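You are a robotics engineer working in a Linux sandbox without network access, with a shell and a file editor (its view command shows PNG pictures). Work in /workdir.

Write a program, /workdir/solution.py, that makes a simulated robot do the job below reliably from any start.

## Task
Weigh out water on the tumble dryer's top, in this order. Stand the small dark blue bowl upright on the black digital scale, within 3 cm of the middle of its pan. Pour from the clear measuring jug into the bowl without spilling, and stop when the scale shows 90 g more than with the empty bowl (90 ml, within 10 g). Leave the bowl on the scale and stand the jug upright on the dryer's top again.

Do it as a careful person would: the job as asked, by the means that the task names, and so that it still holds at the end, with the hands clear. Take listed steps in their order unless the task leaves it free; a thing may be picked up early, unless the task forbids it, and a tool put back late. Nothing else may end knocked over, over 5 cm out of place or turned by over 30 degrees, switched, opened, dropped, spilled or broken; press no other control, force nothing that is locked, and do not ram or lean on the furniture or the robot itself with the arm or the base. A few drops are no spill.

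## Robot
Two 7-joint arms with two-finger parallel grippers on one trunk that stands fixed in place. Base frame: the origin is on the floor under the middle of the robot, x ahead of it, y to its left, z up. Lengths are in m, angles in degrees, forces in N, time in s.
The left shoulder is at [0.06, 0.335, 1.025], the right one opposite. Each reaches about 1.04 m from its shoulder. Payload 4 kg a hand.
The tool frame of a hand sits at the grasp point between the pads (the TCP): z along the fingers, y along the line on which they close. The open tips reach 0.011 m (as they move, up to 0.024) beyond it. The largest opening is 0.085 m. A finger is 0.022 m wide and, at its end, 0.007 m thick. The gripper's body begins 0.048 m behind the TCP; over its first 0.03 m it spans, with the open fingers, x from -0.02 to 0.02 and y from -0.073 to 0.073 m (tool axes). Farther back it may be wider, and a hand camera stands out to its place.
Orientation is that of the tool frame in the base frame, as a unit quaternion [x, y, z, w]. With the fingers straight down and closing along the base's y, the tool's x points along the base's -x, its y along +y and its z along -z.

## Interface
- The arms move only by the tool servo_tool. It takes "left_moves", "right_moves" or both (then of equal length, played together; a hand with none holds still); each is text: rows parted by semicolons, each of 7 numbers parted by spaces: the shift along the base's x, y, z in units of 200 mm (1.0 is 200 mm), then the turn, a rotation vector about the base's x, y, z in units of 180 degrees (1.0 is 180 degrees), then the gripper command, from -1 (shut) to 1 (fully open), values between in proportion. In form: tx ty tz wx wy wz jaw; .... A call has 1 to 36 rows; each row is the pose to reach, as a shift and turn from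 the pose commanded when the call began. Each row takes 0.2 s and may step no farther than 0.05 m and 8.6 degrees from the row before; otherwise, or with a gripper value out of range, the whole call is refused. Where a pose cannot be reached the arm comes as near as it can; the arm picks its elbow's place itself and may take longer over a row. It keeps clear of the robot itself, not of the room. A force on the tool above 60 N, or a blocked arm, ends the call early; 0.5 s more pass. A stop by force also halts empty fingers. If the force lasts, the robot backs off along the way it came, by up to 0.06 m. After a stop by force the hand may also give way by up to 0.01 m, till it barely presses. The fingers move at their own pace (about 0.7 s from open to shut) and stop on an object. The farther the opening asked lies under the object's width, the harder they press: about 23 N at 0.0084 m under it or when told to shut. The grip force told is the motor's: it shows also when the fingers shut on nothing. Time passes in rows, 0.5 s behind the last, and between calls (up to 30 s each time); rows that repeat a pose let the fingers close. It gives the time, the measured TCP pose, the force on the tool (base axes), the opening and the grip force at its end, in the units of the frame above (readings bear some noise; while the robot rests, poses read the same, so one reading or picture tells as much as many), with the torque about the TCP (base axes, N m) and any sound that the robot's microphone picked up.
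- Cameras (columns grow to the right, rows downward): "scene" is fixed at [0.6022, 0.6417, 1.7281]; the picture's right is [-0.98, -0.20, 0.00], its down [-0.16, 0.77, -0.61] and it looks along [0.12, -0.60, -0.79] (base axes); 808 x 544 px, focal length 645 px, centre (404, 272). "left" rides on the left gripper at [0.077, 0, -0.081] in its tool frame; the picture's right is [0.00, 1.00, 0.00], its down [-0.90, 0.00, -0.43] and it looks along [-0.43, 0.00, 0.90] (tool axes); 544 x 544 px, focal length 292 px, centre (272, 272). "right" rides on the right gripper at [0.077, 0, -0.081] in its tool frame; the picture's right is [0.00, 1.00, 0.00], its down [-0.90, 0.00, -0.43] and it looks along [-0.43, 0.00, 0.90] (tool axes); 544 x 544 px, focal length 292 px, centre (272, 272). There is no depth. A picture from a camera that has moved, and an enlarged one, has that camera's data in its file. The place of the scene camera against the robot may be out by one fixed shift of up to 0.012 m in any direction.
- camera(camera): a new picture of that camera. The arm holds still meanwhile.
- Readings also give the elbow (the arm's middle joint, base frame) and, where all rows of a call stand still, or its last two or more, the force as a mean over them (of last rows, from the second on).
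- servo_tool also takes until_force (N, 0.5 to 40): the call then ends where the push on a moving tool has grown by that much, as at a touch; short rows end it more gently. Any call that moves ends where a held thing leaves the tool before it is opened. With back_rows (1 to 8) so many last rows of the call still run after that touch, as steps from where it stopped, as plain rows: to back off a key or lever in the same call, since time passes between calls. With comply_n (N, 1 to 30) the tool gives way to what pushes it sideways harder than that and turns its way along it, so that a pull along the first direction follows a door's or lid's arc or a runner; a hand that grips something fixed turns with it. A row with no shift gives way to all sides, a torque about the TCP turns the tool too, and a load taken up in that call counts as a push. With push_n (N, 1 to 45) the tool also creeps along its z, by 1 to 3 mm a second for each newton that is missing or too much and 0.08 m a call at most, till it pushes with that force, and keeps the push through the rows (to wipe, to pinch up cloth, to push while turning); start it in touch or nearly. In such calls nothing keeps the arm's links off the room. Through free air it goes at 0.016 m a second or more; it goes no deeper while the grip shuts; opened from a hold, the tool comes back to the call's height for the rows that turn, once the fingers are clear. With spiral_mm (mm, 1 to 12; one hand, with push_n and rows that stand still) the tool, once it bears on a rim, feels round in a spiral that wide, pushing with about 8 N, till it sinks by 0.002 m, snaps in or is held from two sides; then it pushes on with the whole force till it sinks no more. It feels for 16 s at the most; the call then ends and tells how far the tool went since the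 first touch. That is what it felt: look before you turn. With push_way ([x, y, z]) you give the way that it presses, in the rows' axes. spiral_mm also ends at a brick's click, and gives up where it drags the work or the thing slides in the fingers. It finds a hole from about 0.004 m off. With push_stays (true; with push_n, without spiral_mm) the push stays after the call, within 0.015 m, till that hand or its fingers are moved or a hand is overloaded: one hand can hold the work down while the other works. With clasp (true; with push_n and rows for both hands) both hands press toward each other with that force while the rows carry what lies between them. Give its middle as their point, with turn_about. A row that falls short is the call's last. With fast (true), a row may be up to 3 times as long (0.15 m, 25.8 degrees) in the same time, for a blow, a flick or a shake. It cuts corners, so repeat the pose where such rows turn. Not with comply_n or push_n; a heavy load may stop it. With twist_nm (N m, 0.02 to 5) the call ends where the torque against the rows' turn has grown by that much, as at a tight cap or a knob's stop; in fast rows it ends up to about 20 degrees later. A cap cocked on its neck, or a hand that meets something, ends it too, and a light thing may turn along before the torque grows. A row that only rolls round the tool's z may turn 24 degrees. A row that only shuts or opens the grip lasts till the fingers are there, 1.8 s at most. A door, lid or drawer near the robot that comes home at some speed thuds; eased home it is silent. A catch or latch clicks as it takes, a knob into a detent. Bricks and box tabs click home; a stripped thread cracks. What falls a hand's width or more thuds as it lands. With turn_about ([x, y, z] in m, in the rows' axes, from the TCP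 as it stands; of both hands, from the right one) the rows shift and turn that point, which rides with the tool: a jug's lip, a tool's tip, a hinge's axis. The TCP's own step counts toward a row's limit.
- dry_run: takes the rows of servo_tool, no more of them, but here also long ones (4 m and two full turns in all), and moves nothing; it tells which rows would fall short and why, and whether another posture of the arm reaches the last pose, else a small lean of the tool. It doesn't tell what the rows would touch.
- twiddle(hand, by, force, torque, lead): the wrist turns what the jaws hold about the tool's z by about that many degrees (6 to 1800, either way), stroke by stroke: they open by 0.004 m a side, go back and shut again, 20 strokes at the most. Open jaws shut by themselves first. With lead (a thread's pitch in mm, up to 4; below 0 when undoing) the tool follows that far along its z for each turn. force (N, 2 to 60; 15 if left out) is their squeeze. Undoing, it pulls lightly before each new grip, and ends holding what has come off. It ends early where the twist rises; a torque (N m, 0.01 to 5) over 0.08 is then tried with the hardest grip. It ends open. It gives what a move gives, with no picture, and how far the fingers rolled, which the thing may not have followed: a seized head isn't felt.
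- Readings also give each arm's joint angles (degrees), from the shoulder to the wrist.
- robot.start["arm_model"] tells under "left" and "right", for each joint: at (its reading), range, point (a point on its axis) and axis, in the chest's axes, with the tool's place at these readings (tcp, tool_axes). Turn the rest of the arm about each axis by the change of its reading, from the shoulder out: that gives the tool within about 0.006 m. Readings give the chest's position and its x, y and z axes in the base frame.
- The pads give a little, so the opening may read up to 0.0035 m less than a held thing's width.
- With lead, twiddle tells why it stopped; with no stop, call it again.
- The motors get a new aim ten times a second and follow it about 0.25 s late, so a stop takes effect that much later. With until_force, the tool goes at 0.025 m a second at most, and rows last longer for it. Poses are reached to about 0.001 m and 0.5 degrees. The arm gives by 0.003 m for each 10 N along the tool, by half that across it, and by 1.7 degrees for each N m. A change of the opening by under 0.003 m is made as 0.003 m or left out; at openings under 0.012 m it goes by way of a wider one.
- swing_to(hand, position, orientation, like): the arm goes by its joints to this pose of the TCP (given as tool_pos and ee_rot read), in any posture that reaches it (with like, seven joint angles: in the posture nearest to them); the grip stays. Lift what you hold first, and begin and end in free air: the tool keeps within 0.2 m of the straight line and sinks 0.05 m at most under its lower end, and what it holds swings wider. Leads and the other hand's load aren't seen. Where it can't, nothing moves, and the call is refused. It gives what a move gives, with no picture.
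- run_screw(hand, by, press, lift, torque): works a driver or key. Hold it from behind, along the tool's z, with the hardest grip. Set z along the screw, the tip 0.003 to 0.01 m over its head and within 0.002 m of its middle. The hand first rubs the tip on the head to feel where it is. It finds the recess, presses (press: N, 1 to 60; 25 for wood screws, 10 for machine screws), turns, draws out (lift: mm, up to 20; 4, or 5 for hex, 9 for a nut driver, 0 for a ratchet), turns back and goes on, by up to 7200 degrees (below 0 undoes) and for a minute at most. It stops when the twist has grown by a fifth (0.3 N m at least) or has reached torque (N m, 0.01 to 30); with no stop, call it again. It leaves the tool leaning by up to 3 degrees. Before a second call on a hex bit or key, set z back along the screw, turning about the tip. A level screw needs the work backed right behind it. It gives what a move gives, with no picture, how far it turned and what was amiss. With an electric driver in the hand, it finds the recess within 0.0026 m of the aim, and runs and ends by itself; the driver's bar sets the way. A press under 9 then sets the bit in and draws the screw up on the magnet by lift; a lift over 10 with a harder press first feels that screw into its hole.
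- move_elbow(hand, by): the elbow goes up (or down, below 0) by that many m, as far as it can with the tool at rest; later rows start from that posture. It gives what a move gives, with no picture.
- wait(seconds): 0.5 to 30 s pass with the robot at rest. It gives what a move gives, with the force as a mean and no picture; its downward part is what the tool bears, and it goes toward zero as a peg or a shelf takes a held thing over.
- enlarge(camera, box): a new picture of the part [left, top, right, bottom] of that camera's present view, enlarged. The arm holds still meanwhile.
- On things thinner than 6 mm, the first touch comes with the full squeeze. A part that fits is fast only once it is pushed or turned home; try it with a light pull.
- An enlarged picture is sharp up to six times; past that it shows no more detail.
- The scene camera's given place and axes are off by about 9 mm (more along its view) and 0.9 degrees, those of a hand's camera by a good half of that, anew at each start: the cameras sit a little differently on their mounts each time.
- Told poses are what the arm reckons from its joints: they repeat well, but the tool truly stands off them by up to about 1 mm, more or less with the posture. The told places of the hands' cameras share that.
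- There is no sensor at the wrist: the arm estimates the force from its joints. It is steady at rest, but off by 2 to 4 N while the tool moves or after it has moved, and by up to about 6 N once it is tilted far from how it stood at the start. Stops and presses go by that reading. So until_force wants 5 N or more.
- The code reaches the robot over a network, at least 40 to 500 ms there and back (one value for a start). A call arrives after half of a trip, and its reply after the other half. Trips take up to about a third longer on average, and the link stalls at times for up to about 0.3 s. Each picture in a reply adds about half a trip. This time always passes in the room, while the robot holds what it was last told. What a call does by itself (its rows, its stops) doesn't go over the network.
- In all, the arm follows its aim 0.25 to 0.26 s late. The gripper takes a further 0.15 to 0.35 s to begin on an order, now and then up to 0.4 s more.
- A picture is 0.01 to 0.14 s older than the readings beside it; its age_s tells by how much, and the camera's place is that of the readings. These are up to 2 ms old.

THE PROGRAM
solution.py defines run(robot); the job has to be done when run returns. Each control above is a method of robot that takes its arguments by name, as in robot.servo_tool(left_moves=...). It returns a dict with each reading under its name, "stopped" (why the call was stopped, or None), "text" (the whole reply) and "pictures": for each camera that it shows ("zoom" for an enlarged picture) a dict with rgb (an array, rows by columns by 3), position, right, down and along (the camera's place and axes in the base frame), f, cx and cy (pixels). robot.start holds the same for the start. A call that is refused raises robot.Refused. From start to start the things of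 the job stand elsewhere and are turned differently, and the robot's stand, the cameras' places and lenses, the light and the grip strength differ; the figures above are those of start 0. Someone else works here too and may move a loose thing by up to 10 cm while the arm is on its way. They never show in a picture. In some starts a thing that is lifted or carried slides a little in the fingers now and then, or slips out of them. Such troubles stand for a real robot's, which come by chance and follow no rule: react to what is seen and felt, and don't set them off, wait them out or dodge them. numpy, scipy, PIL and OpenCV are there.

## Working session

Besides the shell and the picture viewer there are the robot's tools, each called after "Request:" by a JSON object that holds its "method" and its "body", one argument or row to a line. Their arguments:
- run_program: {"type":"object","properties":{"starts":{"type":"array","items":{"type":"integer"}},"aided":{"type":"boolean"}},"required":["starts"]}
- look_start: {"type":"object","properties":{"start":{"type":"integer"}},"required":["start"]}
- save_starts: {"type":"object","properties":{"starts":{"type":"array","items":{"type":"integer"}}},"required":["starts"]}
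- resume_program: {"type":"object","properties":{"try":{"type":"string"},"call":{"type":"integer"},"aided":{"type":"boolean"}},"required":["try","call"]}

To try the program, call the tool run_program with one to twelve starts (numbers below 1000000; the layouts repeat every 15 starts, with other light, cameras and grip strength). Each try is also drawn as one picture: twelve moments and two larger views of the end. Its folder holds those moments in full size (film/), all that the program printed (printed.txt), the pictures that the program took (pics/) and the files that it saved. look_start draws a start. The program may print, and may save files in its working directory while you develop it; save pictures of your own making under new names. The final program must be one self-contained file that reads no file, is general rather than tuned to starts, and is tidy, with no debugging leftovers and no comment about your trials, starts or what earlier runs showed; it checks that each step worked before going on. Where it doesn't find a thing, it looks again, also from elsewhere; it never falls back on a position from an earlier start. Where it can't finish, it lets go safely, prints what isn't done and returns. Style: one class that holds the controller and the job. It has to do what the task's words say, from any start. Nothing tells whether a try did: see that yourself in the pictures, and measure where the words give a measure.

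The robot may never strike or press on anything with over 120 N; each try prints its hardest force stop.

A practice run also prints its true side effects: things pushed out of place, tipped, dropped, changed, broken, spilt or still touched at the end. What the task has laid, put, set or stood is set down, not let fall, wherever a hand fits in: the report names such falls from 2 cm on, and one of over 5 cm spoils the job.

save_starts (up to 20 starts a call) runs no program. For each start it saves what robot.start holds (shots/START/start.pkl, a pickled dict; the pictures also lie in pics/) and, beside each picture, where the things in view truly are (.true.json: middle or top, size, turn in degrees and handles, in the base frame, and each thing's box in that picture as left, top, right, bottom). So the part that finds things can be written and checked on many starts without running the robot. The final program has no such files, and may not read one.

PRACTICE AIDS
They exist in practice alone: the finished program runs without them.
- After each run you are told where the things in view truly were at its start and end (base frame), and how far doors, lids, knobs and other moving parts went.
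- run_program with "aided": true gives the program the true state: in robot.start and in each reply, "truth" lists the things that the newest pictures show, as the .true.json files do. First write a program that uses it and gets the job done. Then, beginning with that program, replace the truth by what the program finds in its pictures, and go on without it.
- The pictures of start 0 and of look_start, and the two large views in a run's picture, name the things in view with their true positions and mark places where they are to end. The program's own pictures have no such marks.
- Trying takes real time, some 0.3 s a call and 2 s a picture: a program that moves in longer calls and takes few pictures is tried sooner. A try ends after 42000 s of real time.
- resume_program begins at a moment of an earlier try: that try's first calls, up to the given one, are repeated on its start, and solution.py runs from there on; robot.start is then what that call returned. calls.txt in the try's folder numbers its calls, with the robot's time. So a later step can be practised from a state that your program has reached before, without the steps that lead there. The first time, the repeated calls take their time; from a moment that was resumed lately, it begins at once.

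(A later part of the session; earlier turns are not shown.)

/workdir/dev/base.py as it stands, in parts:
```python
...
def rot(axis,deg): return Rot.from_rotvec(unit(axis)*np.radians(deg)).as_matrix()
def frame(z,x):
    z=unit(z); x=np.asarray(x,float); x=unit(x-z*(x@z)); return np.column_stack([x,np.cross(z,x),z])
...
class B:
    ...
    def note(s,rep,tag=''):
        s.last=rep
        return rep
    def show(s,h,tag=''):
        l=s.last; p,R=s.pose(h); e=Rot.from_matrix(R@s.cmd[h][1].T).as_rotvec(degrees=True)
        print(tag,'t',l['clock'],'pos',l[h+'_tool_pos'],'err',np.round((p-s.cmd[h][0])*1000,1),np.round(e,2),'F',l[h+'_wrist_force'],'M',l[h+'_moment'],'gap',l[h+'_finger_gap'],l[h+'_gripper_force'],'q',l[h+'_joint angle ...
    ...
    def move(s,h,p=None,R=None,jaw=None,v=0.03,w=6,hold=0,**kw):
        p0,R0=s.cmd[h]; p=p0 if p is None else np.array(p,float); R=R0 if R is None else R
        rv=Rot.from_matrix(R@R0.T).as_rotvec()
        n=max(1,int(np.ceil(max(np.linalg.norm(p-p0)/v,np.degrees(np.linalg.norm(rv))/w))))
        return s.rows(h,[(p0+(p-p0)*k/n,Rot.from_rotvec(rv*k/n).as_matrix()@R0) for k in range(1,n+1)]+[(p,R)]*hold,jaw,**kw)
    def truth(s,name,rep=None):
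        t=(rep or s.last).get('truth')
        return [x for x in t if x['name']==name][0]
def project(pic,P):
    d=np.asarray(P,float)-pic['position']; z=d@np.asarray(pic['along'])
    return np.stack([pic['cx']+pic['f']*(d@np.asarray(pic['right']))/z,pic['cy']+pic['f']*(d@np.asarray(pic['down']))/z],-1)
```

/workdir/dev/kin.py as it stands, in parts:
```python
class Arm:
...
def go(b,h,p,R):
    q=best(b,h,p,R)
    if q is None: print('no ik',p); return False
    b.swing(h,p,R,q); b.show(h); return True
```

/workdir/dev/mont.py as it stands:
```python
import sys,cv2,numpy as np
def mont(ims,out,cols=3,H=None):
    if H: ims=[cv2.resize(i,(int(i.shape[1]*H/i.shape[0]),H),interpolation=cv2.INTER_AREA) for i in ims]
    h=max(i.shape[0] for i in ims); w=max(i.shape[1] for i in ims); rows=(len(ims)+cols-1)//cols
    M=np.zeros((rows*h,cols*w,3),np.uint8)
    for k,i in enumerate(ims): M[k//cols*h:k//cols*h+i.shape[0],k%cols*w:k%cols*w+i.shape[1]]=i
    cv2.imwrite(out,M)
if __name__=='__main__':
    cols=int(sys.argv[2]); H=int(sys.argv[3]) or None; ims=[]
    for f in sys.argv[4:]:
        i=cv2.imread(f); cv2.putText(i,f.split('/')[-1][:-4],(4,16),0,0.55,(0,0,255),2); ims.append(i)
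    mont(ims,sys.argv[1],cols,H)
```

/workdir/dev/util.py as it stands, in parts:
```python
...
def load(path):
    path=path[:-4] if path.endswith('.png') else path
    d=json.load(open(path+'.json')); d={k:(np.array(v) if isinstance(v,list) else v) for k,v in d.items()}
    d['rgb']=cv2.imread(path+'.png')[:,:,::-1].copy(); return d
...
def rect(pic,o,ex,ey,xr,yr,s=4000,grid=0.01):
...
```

View /tmp/a.png

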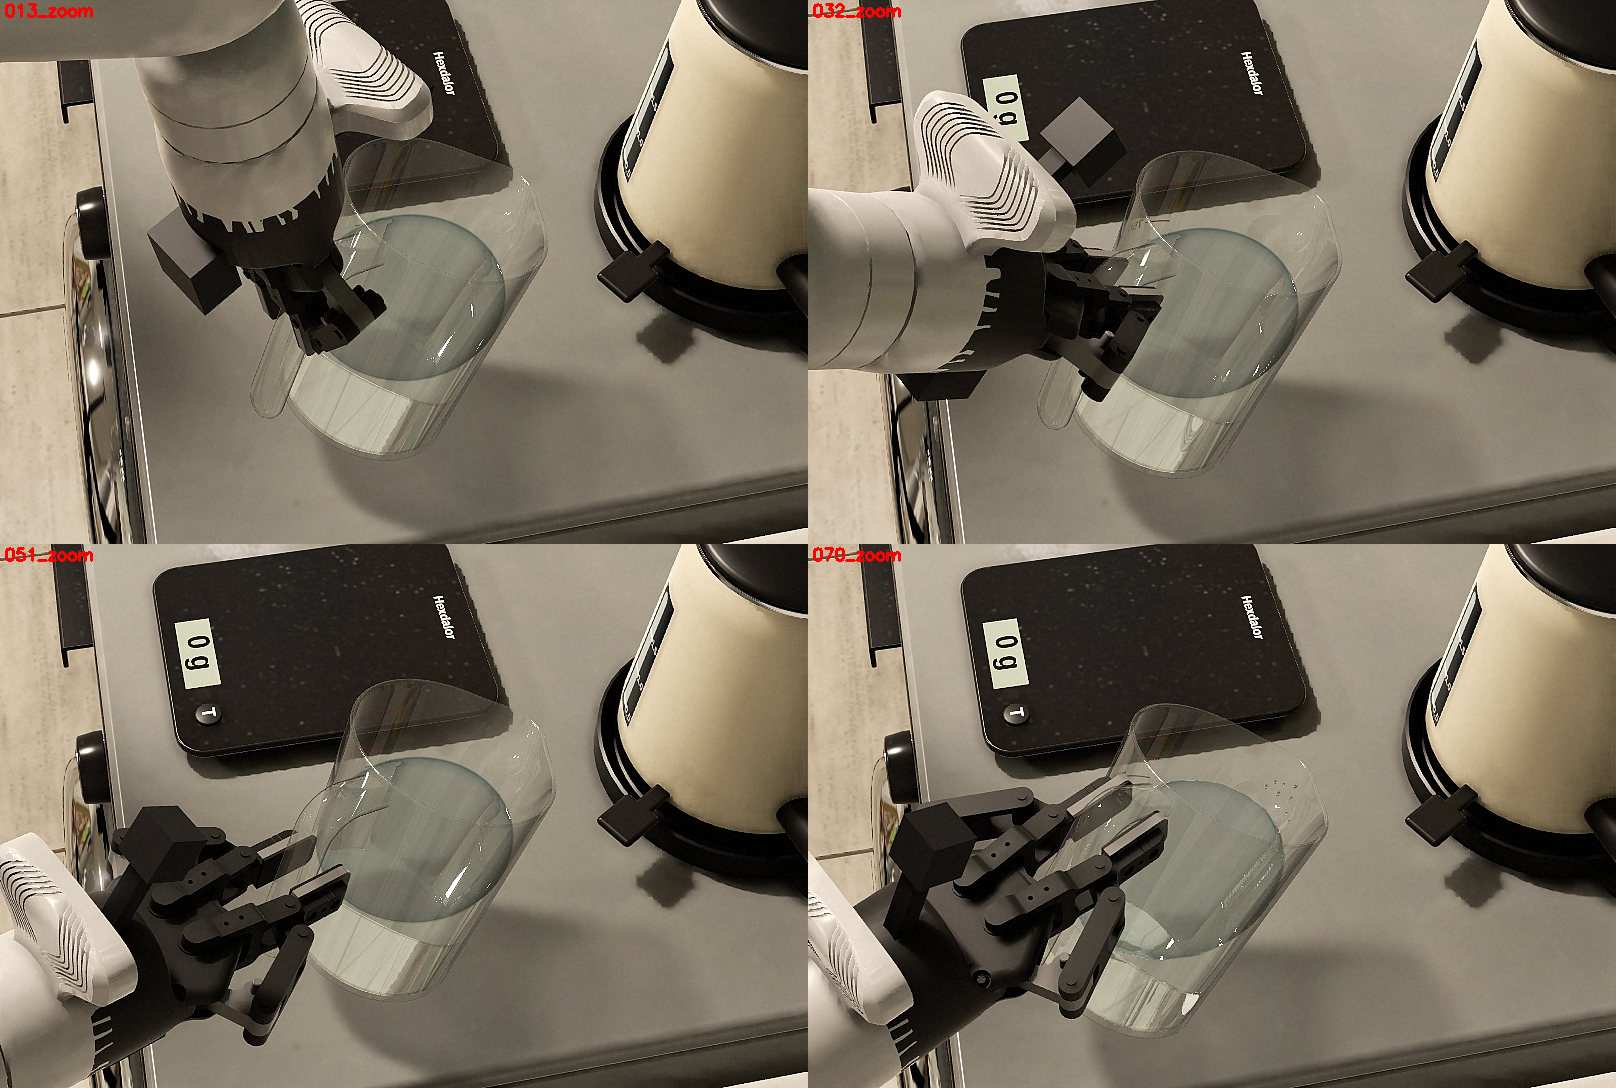

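```bash
cd /workdir/dev && cat > e3.py <<'EOF'
UP=np.array([0,0,1.])
def jug(b,robot):
    r=robot.camera(camera='scene'); t=b.truth('water jug',r)
    a=np.radians(t['yaw']); h=np.array([np.cos(a),np.sin(a),0]); o=np.array(t['centre'])-0.0135*h; o[2]=0.85
    return o,h,{k:t[k] for k in('centre','yaw','tilt','foot_top_z','handles')}
def jw(g): return g/0.085*2-1
def run(robot):
    b=B(robot); b.arms={h:Arm(robot.start,h) for h in('left','right')}
    H='right'; first=True
    for name,pitch,z in (('G4',35,0.095),('G4',20,0.102),('G4',5,0.102)):
        o,h,t=jug(b,robot); print('==',name,pitch,t)
        tg=np.cross(UP,h)
        zt=tg*np.cos(np.radians(pitch))-UP*np.sin(np.radians(pitch))
        R=frame(zt,UP); p=o+h*0.095+UP*z-zt*0.004
        pre=p-zt*0.08
        if first:
            if not go(b,H,pre+UP*0.05,R): continue
            first=False
        b.move(H,pre,R,jaw=jw(0.036),hold=2); b.show(H,'pre'); robot.camera(camera=H)
        b.move(H,p,R,v=0.015); b.show(H,'at'); robot.camera(camera=H)
        b.move(H,jaw=-1,hold=5); b.show(H,'shut'); print(jug(b,robot)[2]); robot.camera(camera=H)
        b.move(H,p+UP*0.02,v=0.004,hold=3); b.show(H,'lift'); print(jug(b,robot)[2])
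        b.move(H,p+UP*0.04,v=0.006,hold=3); b.show(H,'lift'); print(jug(b,robot)[2])
        u,v=project(robot.start['pictures']['scene'],o+UP*0.1); robot.enlarge(camera='scene',box=[int(u-150),int(min(v+100,544)-200),int(u+150),int(min(v+100,544))])
        b.note(robot.wait(seconds=10)); b.show(H,'wait'); t=jug(b,robot)[2]; print(t)
        robot.camera(camera=H)
        if t['tilt']<8:
            b.move(H,p+UP*0.06,rot(tg,-25)@R,v=0.006,w=3,hold=3); b.show(H,'tilt');print(jug(b,robot)[2])
            b.move(H,p+UP*0.04,R,v=0.006,w=3,hold=3); b.show(H,'back');print(jug(b,robot)[2])
        b.move(H,p,v=0.006,hold=2); b.show(H,'down')
        b.move(H,jaw=jw(0.036),hold=4); b.move(H,pre,v=0.02)
EOF
cat base.py kin.py e3.py > ../solution.py
```

```text
(no output)
```

Request:
{"method": "run_program", "body": {
  "starts": [14],
  "aided": true
}}

```text
start 14: the program ran to its end; ended at 114 s after 70 calls; force stops 0; side effects: none; picture: runs/005_start14/film.png
truly, at the start (base frame, m): lather bowl middle [0.985, 0.159, 0.871], turned -9.0 degrees; powder scale pan top [0.768, 0.07, 0.868], turned -90.0 degrees; water jug middle [0.801, -0.182, 0.922], turned -89.0 degrees; tumble dryer top top [0.882, 0.05, 0.85], turned -90.0 degrees; powder scale tare button middle [0.664, 0.015, 0.869], slid to -0.0 (shut 0.0, open 0.002); tumble dryer start button middle [0.591, -0.205, 0.76], slid to -0.0 (shut 0.0, open 0.002); tumble dryer power button middle [0.591, -0.1, 0.76], slid to -0.0 (shut 0.0, open 0.002); tumble dryer program dial middle [0.583, 0.055, 0.776], turned to 0.0 degrees (shut 0.0, open 315.0)
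truly, at the end (base frame, m): lather bowl middle [0.985, 0.159, 0.871], turned -9.0 degrees; powder scale pan top [0.768, 0.07, 0.868], turned -90.0 degrees; water jug middle [0.818, -0.174, 0.922], turned -84.0 degrees; tumble dryer top top [0.882, 0.05, 0.85], turned -90.0 degrees; vinegar bowl middle [0.74, -0.41, 0.876], turned -90.0 degrees; kettle switch middle [0.903, -0.128, 0.888], turned to 0.0 degrees (shut 0.0, open 14.0); washing machine soap drawer middle [0.684, -0.395, 0.77], slid to 0.0 (shut 0.0, open 0.2); tumble dryer start button middle [0.591, -0.205, 0.76], slid to -0.0 (shut 0.0, open 0.002); tumble dryer power button middle [0.591, -0.1, 0.76], slid to -0.0 (shut 0.0, open 0.002); powder scale tare button middle [0.664, 0.015, 0.869], slid to -0.0 (shut 0.0, open 0.002); kettle middle [1.0, -0.104, 0.964], turned -90.0 degrees; kettle lid middle [1.001, -0.076, 1.065], turned to -0.0 degrees (shut 0.0, open 82.0); kettle base middle [1.0, -0.072, 0.861], turned -90.0 degrees; powder scale middle [0.75, 0.07, 0.859], turned -90.0 degrees; lid middle [1.02, -0.48, 0.964], turned -98.0 degrees; laundry pod tub middle [1.02, -0.48, 0.908], turned -98.0 degrees
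truly, parts that move: powder scale tare button slides from 0 (shut) to 2 (open) mm: -0 at the start, -0 to -0 on the way, -0 at the end; tumble dryer start button slides from 0 (shut) to 2 (open) mm: -0 at the start, -0 to -0 on the way, -0 at the end; tumble dryer power button slides from 0 (shut) to 2 (open) mm: -0 at the start, -0 to -0 on the way, -0 at the end; tumble dryer program dial turns from 0 (shut) to 315 (open) degrees: 0 at the start, 0 to 0 on the way, 0 at the end; kettle switch turns from 0 (shut) to 14 (open) degrees: 0 at the start, 0 to 0 on the way, 0 at the end; washing machine soap drawer slides from 0 (shut) to 200 (open) mm: 0 at the start, 0 to 0 on the way, 0 at the end; kettle lid turns from 0 (shut) to 82 (open) degrees: -0 at the start, -0 to -0 on the way, -0 at the end
.2  0.2] [-0.07 -0.14 -0.18] F [0.7, -4.2, 2.3] M [-0.4, 0.12, 0.63] gap 0.0365 0.0 q [-16.1, 56.4, -32.9, 119.8, -2.0, -77.0, 27.4] stop None
at t 82.4 pos [0.8176, -0.2581, 0.9523] err [-0.1 -0.5 -0. ] [ 0.01 -0.13 -0.11] F [-0.8, -4.6, 2.4] M [-0.47, 0.03, 0.52] gap 0.0358 0.0 q [-14.4, 60.0, -32.1, 104.2, -1.6, -65.2, 28.0] stop None
shut t 85.0 pos [0.8179, -0.2573, 0.9525] err [0.2 0.3 0.2] [ 0.91 -0.1  -0.06] F [-1.4, -0.7, 1.7] M [0.19, 0.01, 0.25] gap 0.0099 33.3 q [-14.6, 60.1, -32.5, 104.2, -1.5, -65.1, 27.4] stop None
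{'centre': [0.819, -0.176, 0.923], 'yaw': -84.0, 'tilt': 0, 'foot_top_z': [0.85, 0.995], 'handles': [[0.827, -0.256, 0.93]]}
lift t 87.7 pos [0.8177, -0.2577, 0.972] err [-0.  -0.1 -0.3] [ 0.01 -0.13 -0.11] F [1.5, -0.5, -6.7] M [-1.09, -0.24, -0.05] gap 0.0099 34.0 q [-14.5, 57.4, -32.4, 104.5, -3.0, -63.3, 28.1] stop None
{'centre': [0.818, -0.178, 0.937], 'yaw': -84.0, 'tilt': 3, 'foot_top_z': [0.86, 1.015], 'handles': [[0.827, -0.257, 0.949]]}
lift t 89.8 pos [0.8185, -0.2582, 0.9918] err [ 0.8 -0.6 -0.5] [-0.06 -0.14 -0.02] F [-0.7, -3.2, -4.7] M [-1.11, 0.06, 0.34] gap 0.0099 33.6 q [-15.0, 55.0, -33.3, 104.5, -4.2, -61.1, 28.6] stop None
{'centre': [0.819, -0.178, 0.957], 'yaw': -84.0, 'tilt': 3, 'foot_top_z': [0.88, 1.035], 'handles': [[0.828, -0.258, 0.969]]}
wait t 100.7 pos [0.8185, -0.2582, 0.9918] err [ 0.8 -0.6 -0.5] [-0.06 -0.14 -0.02] F [-0.7, -3.3, -4.6] M [-1.11, 0.07, 0.36] gap 0.0099 34.1 q [-15.0, 55.0, -33.3, 104.5, -4.2, -61.0, 28.6] stop None
{'centre': [0.819, -0.178, 0.957], 'yaw': -84.0, 'tilt': 3, 'foot_top_z': [0.879, 1.035], 'handles': [[0.828, -0.258, 0.969]]}
tilt t 104.0 pos [0.8183, -0.2583, 1.0123] err [ 0.6 -0.7 -0. ] [ 0.05  0.12 -0.01] F [1.7, -3.7, -4.0] M [-0.68, 0.22, 0.42] gap 0.0099 33.2 q [-7.8, 49.7, -23.6, 104.6, -8.4, -59.6, 46.7] stop None
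{'centre': [0.821, -0.2, 0.947], 'yaw': -84.0, 'tilt': 28, 'foot_top_z': [0.842, 1.053], 'handles': [[0.828, -0.267, 0.992]]}
back t 107.1 pos [0.8178, -0.2579, 0.9926] err [ 0.1 -0.3  0.3] [ 0.09  0.03 -0.03] F [-1.0, -3.5, -6.2] M [-1.05, -0.17, 0.34] gap 0.0099 33.6 q [-15.3, 54.9, -33.8, 104.7, -4.3, -60.8, 28.9] stop None
{'centre': [0.818, -0.178, 0.958], 'yaw': -84.0, 'tilt': 3, 'foot_top_z': [0.881, 1.035], 'handles': [[0.827, -0.258, 0.97]]}
down t 109.6 pos [0.8184, -0.2585, 0.9544] err [ 0.7 -0.9  2.1] [ 1.47 -0.08 -0.17] F [0.0, -4.0, 1.7] M [-0.16, -0.06, 0.31] gap 0.0096 33.5 q [-14.7, 60.0, -32.6, 104.1, -1.6, -65.0, 27.1] stop None
```

```bash
cd /workdir; d=$(ls -d runs/* | tail -1); sed -e "s/ q \[.*\] stop/ stop/" $d/printed.txt; python3 dev/mont.py /tmp/a.png 2 0 $d/pics/*zoom.png;  python3 dev/mont.py /tmp/b.png 4 400 $(ls $d/pics/*right.png | grep -v 000)
```

```text
== G4 35 {'centre': [0.801, -0.182, 0.922], 'yaw': -89.0, 'tilt': 0, 'foot_top_z': [0.85, 0.995], 'handles': [[0.803, -0.262, 0.93]]}
 t 6.0 pos [0.7336, -0.2645, 1.0433] err [-0.   0.2  0.1] [0.08 0.08 0.08] F [0.7, -2.5, 1.0] M [-0.04, -0.22, 0.38] gap 0.0851 0.1 stop None
pre t 7.5 pos [0.7337, -0.2643, 0.9932] err [0.1 0.4 0. ] [ 0.04 -0.13 -0.08] F [2.6, -3.7, 2.2] M [-0.02, 0.09, 0.47] gap 0.0358 0.0 stop None
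at t 9.4 pos [0.7993, -0.2644, 0.9475] err [ 0.2 -0.9  0.2] [ 0.09 -0.03  0.08] F [-2.9, -4.7, 3.2] M [-0.17, -0.29, 0.53] gap 0.0358 0.0 stop None
shut t 11.9 pos [0.7993, -0.2634, 0.9478] err [0.2 0.1 0.5] [ 1.01 -0.02  0.04] F [1.4, -0.4, 1.8] M [0.34, 0.15, 0.33] gap 0.0102 33.9 stop None
{'centre': [0.809, -0.182, 0.923], 'yaw': -86.0, 'tilt': 0, 'foot_top_z': [0.85, 0.995], 'handles': [[0.815, -0.263, 0.93]]}
lift t 15.4 pos [0.7992, -0.2639, 0.967] err [ 0.1 -0.4 -0.3] [-0.17  0.23  0.07] F [-1.2, -1.8, -7.4] M [-0.86, -0.34, 0.21] gap 0.0099 34.0 stop None
{'centre': [0.81, -0.184, 0.937], 'yaw': -86.0, 'tilt': 4, 'foot_top_z': [0.859, 1.015], 'handles': [[0.815, -0.264, 0.949]]}
lift t 17.7 pos [0.7992, -0.2636, 0.9877] err [ 0.1 -0.1  0.4] [ 0.04  0.08 -0.08] F [0.5, -4.7, -6.3] M [-0.58, -0.04, 0.38] gap 0.0099 33.5 stop None
{'centre': [0.81, -0.184, 0.957], 'yaw': -86.0, 'tilt': 3, 'foot_top_z': [0.88, 1.035], 'handles': [[0.814, -0.263, 0.969]]}
wait t 28.6 pos [0.7992, -0.2636, 0.9876] err [ 0.1 -0.1  0.3] [ 0.04  0.08 -0.08] F [1.5, -2.5, -7.6] M [-0.83, -0.05, 0.27] gap 0.0102 34.6 stop None
{'centre': [0.81, -0.184, 0.957], 'yaw': -87.0, 'tilt': 3, 'foot_top_z': [0.88, 1.035], 'handles': [[0.815, -0.263, 0.969]]}
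tilt t 31.9 pos [0.7997, -0.2635, 1.0077] err [0.6 0.  0.4] [ 0.13  0.19 -0.04] F [-0.9, -2.7, -7.7] M [-0.5, -0.28, 0.42] gap 0.0102 34.4 stop None
{'centre': [0.811, -0.204, 0.947], 'yaw': -87.0, 'tilt': 28, 'foot_top_z': [0.841, 1.053], 'handles': [[0.815, -0.271, 0.991]]}
back t 35.0 pos [0.7988, -0.2638, 0.987] err [-0.3 -0.3 -0.3] [-0.02  0.33  0.03] F [2.8, -0.5, -5.2] M [-0.74, 0.4, 0.21] gap 0.0102 34.3 stop None
{'centre': [0.81, -0.184, 0.957], 'yaw': -87.0, 'tilt': 4, 'foot_top_z': [0.879, 1.034], 'handles': [[0.814, -0.263, 0.969]]}
down t 37.6 pos [0.7997, -0.2639, 0.9503] err [ 0.6 -0.4  3. ] [ 1.27  0.09 -0.21] F [2.3, -4.5, 1.1] M [-0.01, 0.1, 0.43] gap 0.0099 34.1 stop None
== G4 20 {'centre': [0.809, -0.177, 0.922], 'yaw': -88.0, 'tilt': 0, 'foot_top_z': [0.85, 0.995], 'handles': [[0.812, -0.257, 0.93]]}
pre t 44.9 pos [0.7335, -0.2616, 0.981] err [ 0.5 -0.4  0.3] [0.2  0.11 0.1 ] F [1.0, -3.7, 1.5] M [-0.08, -0.01, 0.35] gap 0.0368 0.1 stop None
at t 46.8 pos [0.8087, -0.2586, 0.9537] err [ 0.6 -0.   0.3] [ 0.33 -0.04  0.33] F [-0.5, -2.6, 4.2] M [-0.28, 0.16, 0.31] gap 0.0365 0.0 stop None
shut t 49.3 pos [0.8081, -0.2584, 0.9545] err [0.  0.2 1.1] [1.09 0.22 0.03] F [4.3, 0.2, 2.3] M [0.37, 0.02, 0.09] gap 0.0099 34.0 stop None
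{'centre': [0.815, -0.177, 0.923], 'yaw': -85.0, 'tilt': 0, 'foot_top_z': [0.85, 0.995], 'handles': [[0.822, -0.257, 0.93]]}
lift t 52.0 pos [0.8082, -0.2589, 0.973] err [ 0.1 -0.3 -0.4] [-0.14 -0.12  0.  ] F [0.0, -2.8, -5.1] M [-0.86, 0.05, 0.36] gap 0.0099 34.1 stop None
{'centre': [0.816, -0.179, 0.937], 'yaw': -85.0, 'tilt': 3, 'foot_top_z': [0.86, 1.014], 'handles': [[0.823, -0.259, 0.948]]}
lift t 54.2 pos [0.8078, -0.2591, 0.9927] err [-0.3 -0.5 -0.7] [-0.07 -0.12 -0.09] F [0.8, -1.8, -7.4] M [-0.92, -0.1, 0.22] gap 0.0099 33.6 stop None
{'centre': [0.815, -0.179, 0.957], 'yaw': -85.0, 'tilt': 3, 'foot_top_z': [0.879, 1.034], 'handles': [[0.822, -0.259, 0.968]]}
wait t 65.0 pos [0.8078, -0.2591, 0.9927] err [-0.3 -0.5 -0.7] [-0.07 -0.12 -0.09] F [0.8, -2.0, -7.5] M [-0.91, -0.12, 0.23] gap 0.0099 33.9 stop None
{'centre': [0.815, -0.179, 0.956], 'yaw': -85.0, 'tilt': 3, 'foot_top_z': [0.879, 1.034], 'handles': [[0.822, -0.259, 0.968]]}
tilt t 68.3 pos [0.8077, -0.259, 1.0136] err [-0.4 -0.4  0.2] [-0.05 -0.04 -0.03] F [1.9, -1.9, -5.7] M [-0.58, 0.09, 0.01] gap 0.0099 33.8 stop None
{'centre': [0.816, -0.202, 0.947], 'yaw': -85.0, 'tilt': 28, 'foot_top_z': [0.841, 1.053], 'handles': [[0.823, -0.269, 0.991]]}
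back t 71.5 pos [0.8082, -0.2592, 0.9929] err [ 0.1 -0.6 -0.5] [-0.08  0.2  -0.09] F [0.7, -1.6, -5.8] M [-0.83, 0.13, 0.31] gap 0.0099 33.9 stop None
{'centre': [0.816, -0.179, 0.956], 'yaw': -85.0, 'tilt': 3, 'foot_top_z': [0.879, 1.034], 'handles': [[0.823, -0.259, 0.968]]}
down t 74.0 pos [0.8085, -0.26, 0.956] err [ 0.4 -1.4  2.6] [ 1.55 -0.09 -0.22] F [0.3, -5.3, 3.1] M [0.15, 0.06, 0.5] gap 0.0099 33.5 stop None
== G4 5 {'centre': [0.816, -0.176, 0.922], 'yaw': -86.0, 'tilt': 0, 'foot_top_z': [0.85, 0.995], 'handles': [[0.822, -0.256, 0.93]]}
pre t 80.4 pos [0.7382, -0.2629, 0.9595] err [-0.   0.2  0.2] [-0.07 -0.14 -0.18] F [0.7, -4.2, 2.3] M [-0.4, 0.12, 0.63] gap 0.0365 0.0 stop None
at t 82.4 pos [0.8176, -0.2581, 0.9523] err [-0.1 -0.5 -0. ] [ 0.01 -0.13 -0.11] F [-0.8, -4.6, 2.4] M [-0.47, 0.03, 0.52] gap 0.0358 0.0 stop None
shut t 85.0 pos [0.8179, -0.2573, 0.9525] err [0.2 0.3 0.2] [ 0.91 -0.1  -0.06] F [-1.4, -0.7, 1.7] M [0.19, 0.01, 0.25] gap 0.0099 33.3 stop None
{'centre': [0.819, -0.176, 0.923], 'yaw': -84.0, 'tilt': 0, 'foot_top_z': [0.85, 0.995], 'handles': [[0.827, -0.256, 0.93]]}
lift t 87.7 pos [0.8177, -0.2577, 0.972] err [-0.  -0.1 -0.3] [ 0.01 -0.13 -0.11] F [1.5, -0.5, -6.7] M [-1.09, -0.24, -0.05] gap 0.0099 34.0 stop None
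{'centre': [0.818, -0.178, 0.937], 'yaw': -84.0, 'tilt': 3, 'foot_top_z': [0.86, 1.015], 'handles': [[0.827, -0.257, 0.949]]}
lift t 89.8 pos [0.8185, -0.2582, 0.9918] err [ 0.8 -0.6 -0.5] [-0.06 -0.14 -0.02] F [-0.7, -3.2, -4.7] M [-1.11, 0.06, 0.34] gap 0.0099 33.6 stop None
{'centre': [0.819, -0.178, 0.957], 'yaw': -84.0, 'tilt': 3, 'foot_top_z': [0.88, 1.035], 'handles': [[0.828, -0.258, 0.969]]}
wait t 100.7 pos [0.8185, -0.2582, 0.9918] err [ 0.8 -0.6 -0.5] [-0.06 -0.14 -0.02] F [-0.7, -3.3, -4.6] M [-1.11, 0.07, 0.36] gap 0.0099 34.1 stop None
{'centre': [0.819, -0.178, 0.957], 'yaw': -84.0, 'tilt': 3, 'foot_top_z': [0.879, 1.035], 'handles': [[0.828, -0.258, 0.969]]}
tilt t 104.0 pos [0.8183, -0.2583, 1.0123] err [ 0.6 -0.7 -0. ] [ 0.05  0.12 -0.01] F [1.7, -3.7, -4.0] M [-0.68, 0.22, 0.42] gap 0.0099 33.2 stop None
{'centre': [0.821, -0.2, 0.947], 'yaw': -84.0, 'tilt': 28, 'foot_top_z': [0.842, 1.053], 'handles': [[0.828, -0.267, 0.992]]}
back t 107.1 pos [0.8178, -0.2579, 0.9926] err [ 0.1 -0.3  0.3] [ 0.09  0.03 -0.03] F [-1.0, -3.5, -6.2] M [-1.05, -0.17, 0.34] gap 0.0099 33.6 stop None
{'centre': [0.818, -0.178, 0.958], 'yaw': -84.0, 'tilt': 3, 'foot_top_z': [0.881, 1.035], 'handles': [[0.827, -0.258, 0.97]]}
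down t 109.6 pos [0.8184, -0.2585, 0.9544] err [ 0.7 -0.9  2.1] [ 1.47 -0.08 -0.17] F [0.0, -4.0, 1.7] M [-0.16, -0.06, 0.31] gap 0.0096 33.5 stop None
```

View /tmp/a.png

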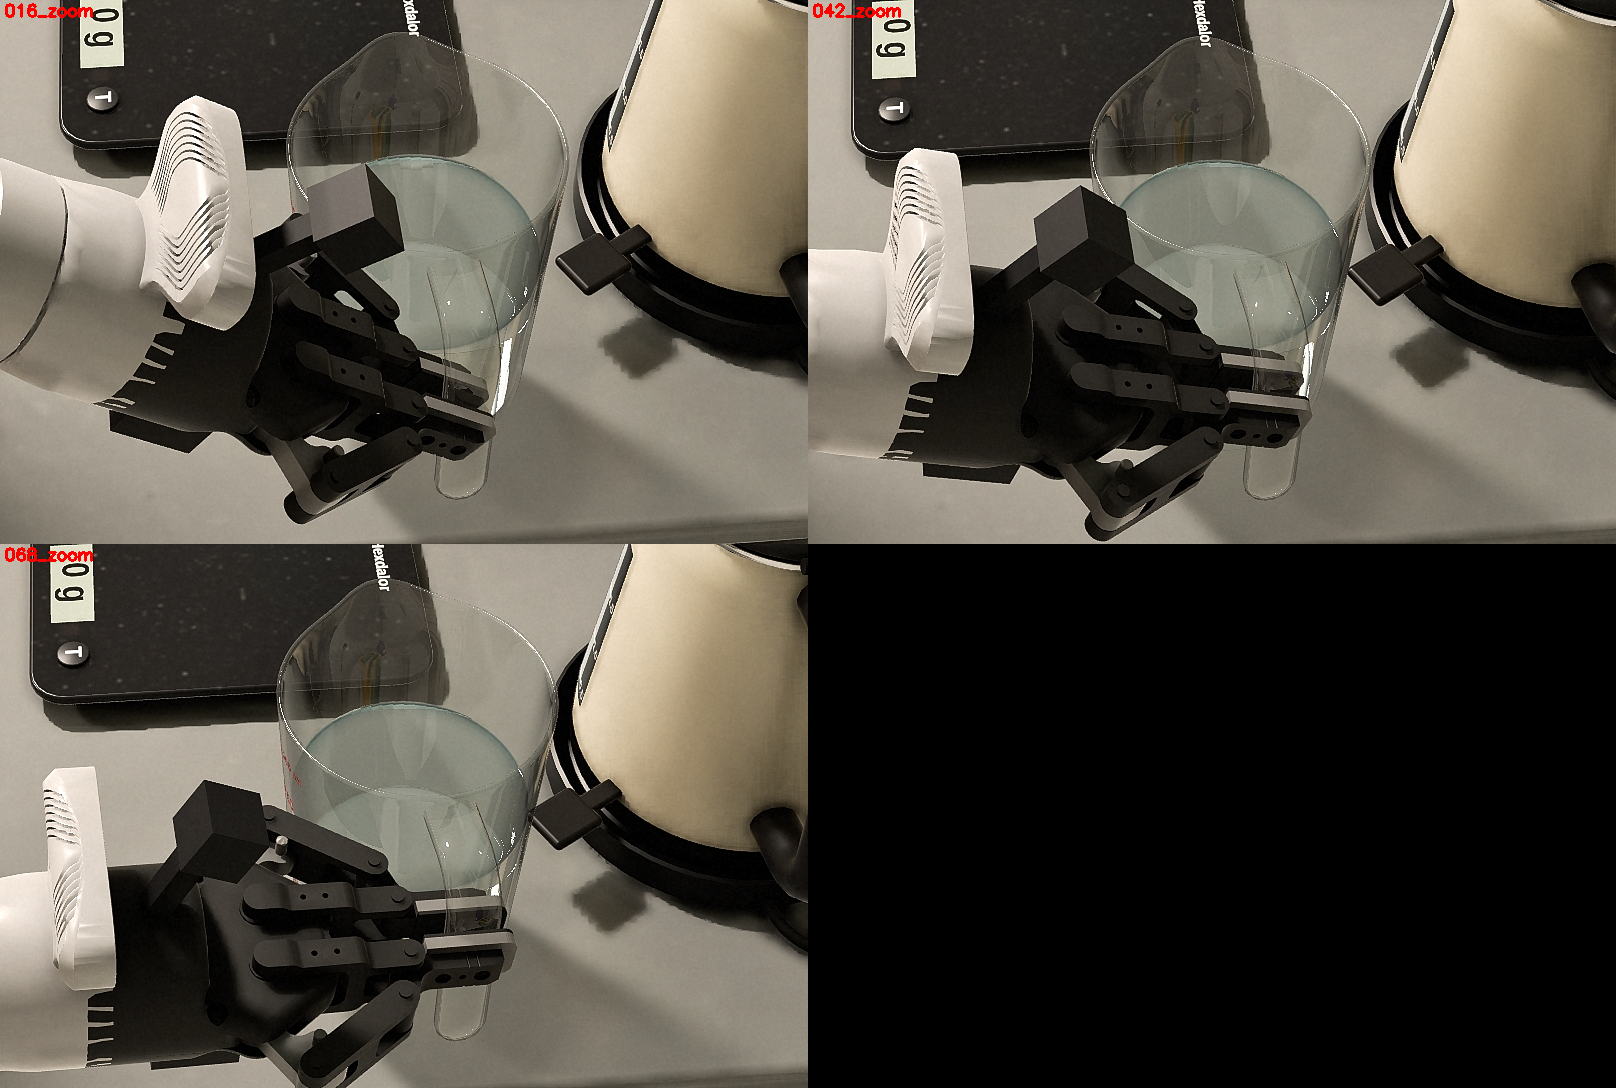

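View /tmp/b.png

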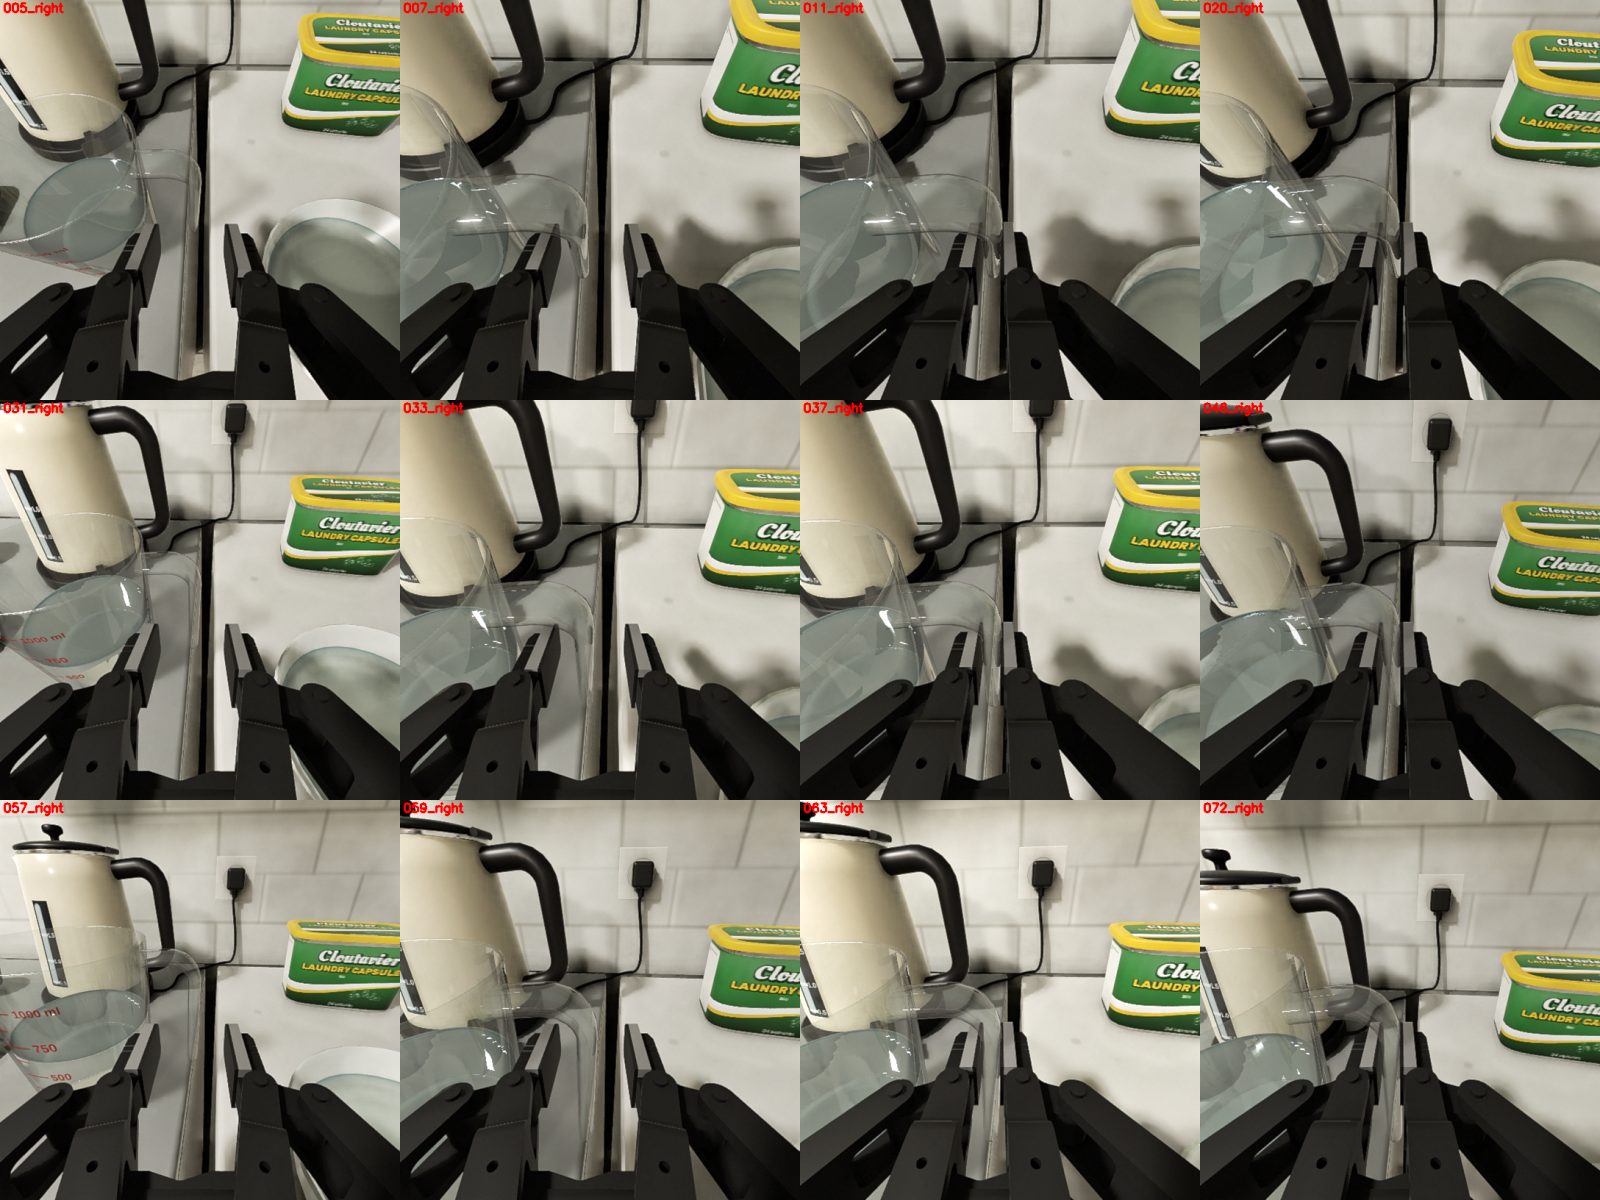

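```bash
cd /workdir/dev && python3 -c "
from util import *
o=np.array([0.595,0.187,0.85])
p=load('../runs/003_start5/pics/025_zoom'); d=o-p['position']; d[2]=0; d/=np.linalg.norm(d); t=np.array([d[1],-d[0],0])
A=rect(p,o,t,[0,0,1],(-.065,.065),(-.04,.09),s=6000)
p=load('../runs/003_start5/pics/017_zoom')
B=rect(p,o+[0,0,.043],[0,-1,0],[1,0,0],(-.065,.065),(-.065,.065),s=6000)
p=load('../runs/003_start5/pics/020_zoom')
C=rect(p,[0.7,-0.03,0.868],[0,-1,0],[1,0,0],(-.12,.12),(-.12,.12),s=3250)
p=load('../runs/003_start5/pics/019_left')
D=cv2.resize(p['rgb'][270:544,:274,::-1],None,fx=2.85,fy=2.85,interpolation=cv2.INTER_CUBIC)
mont([A,B,C,D],'/tmp/a.png',2)
"
```

```text
(no output)
```

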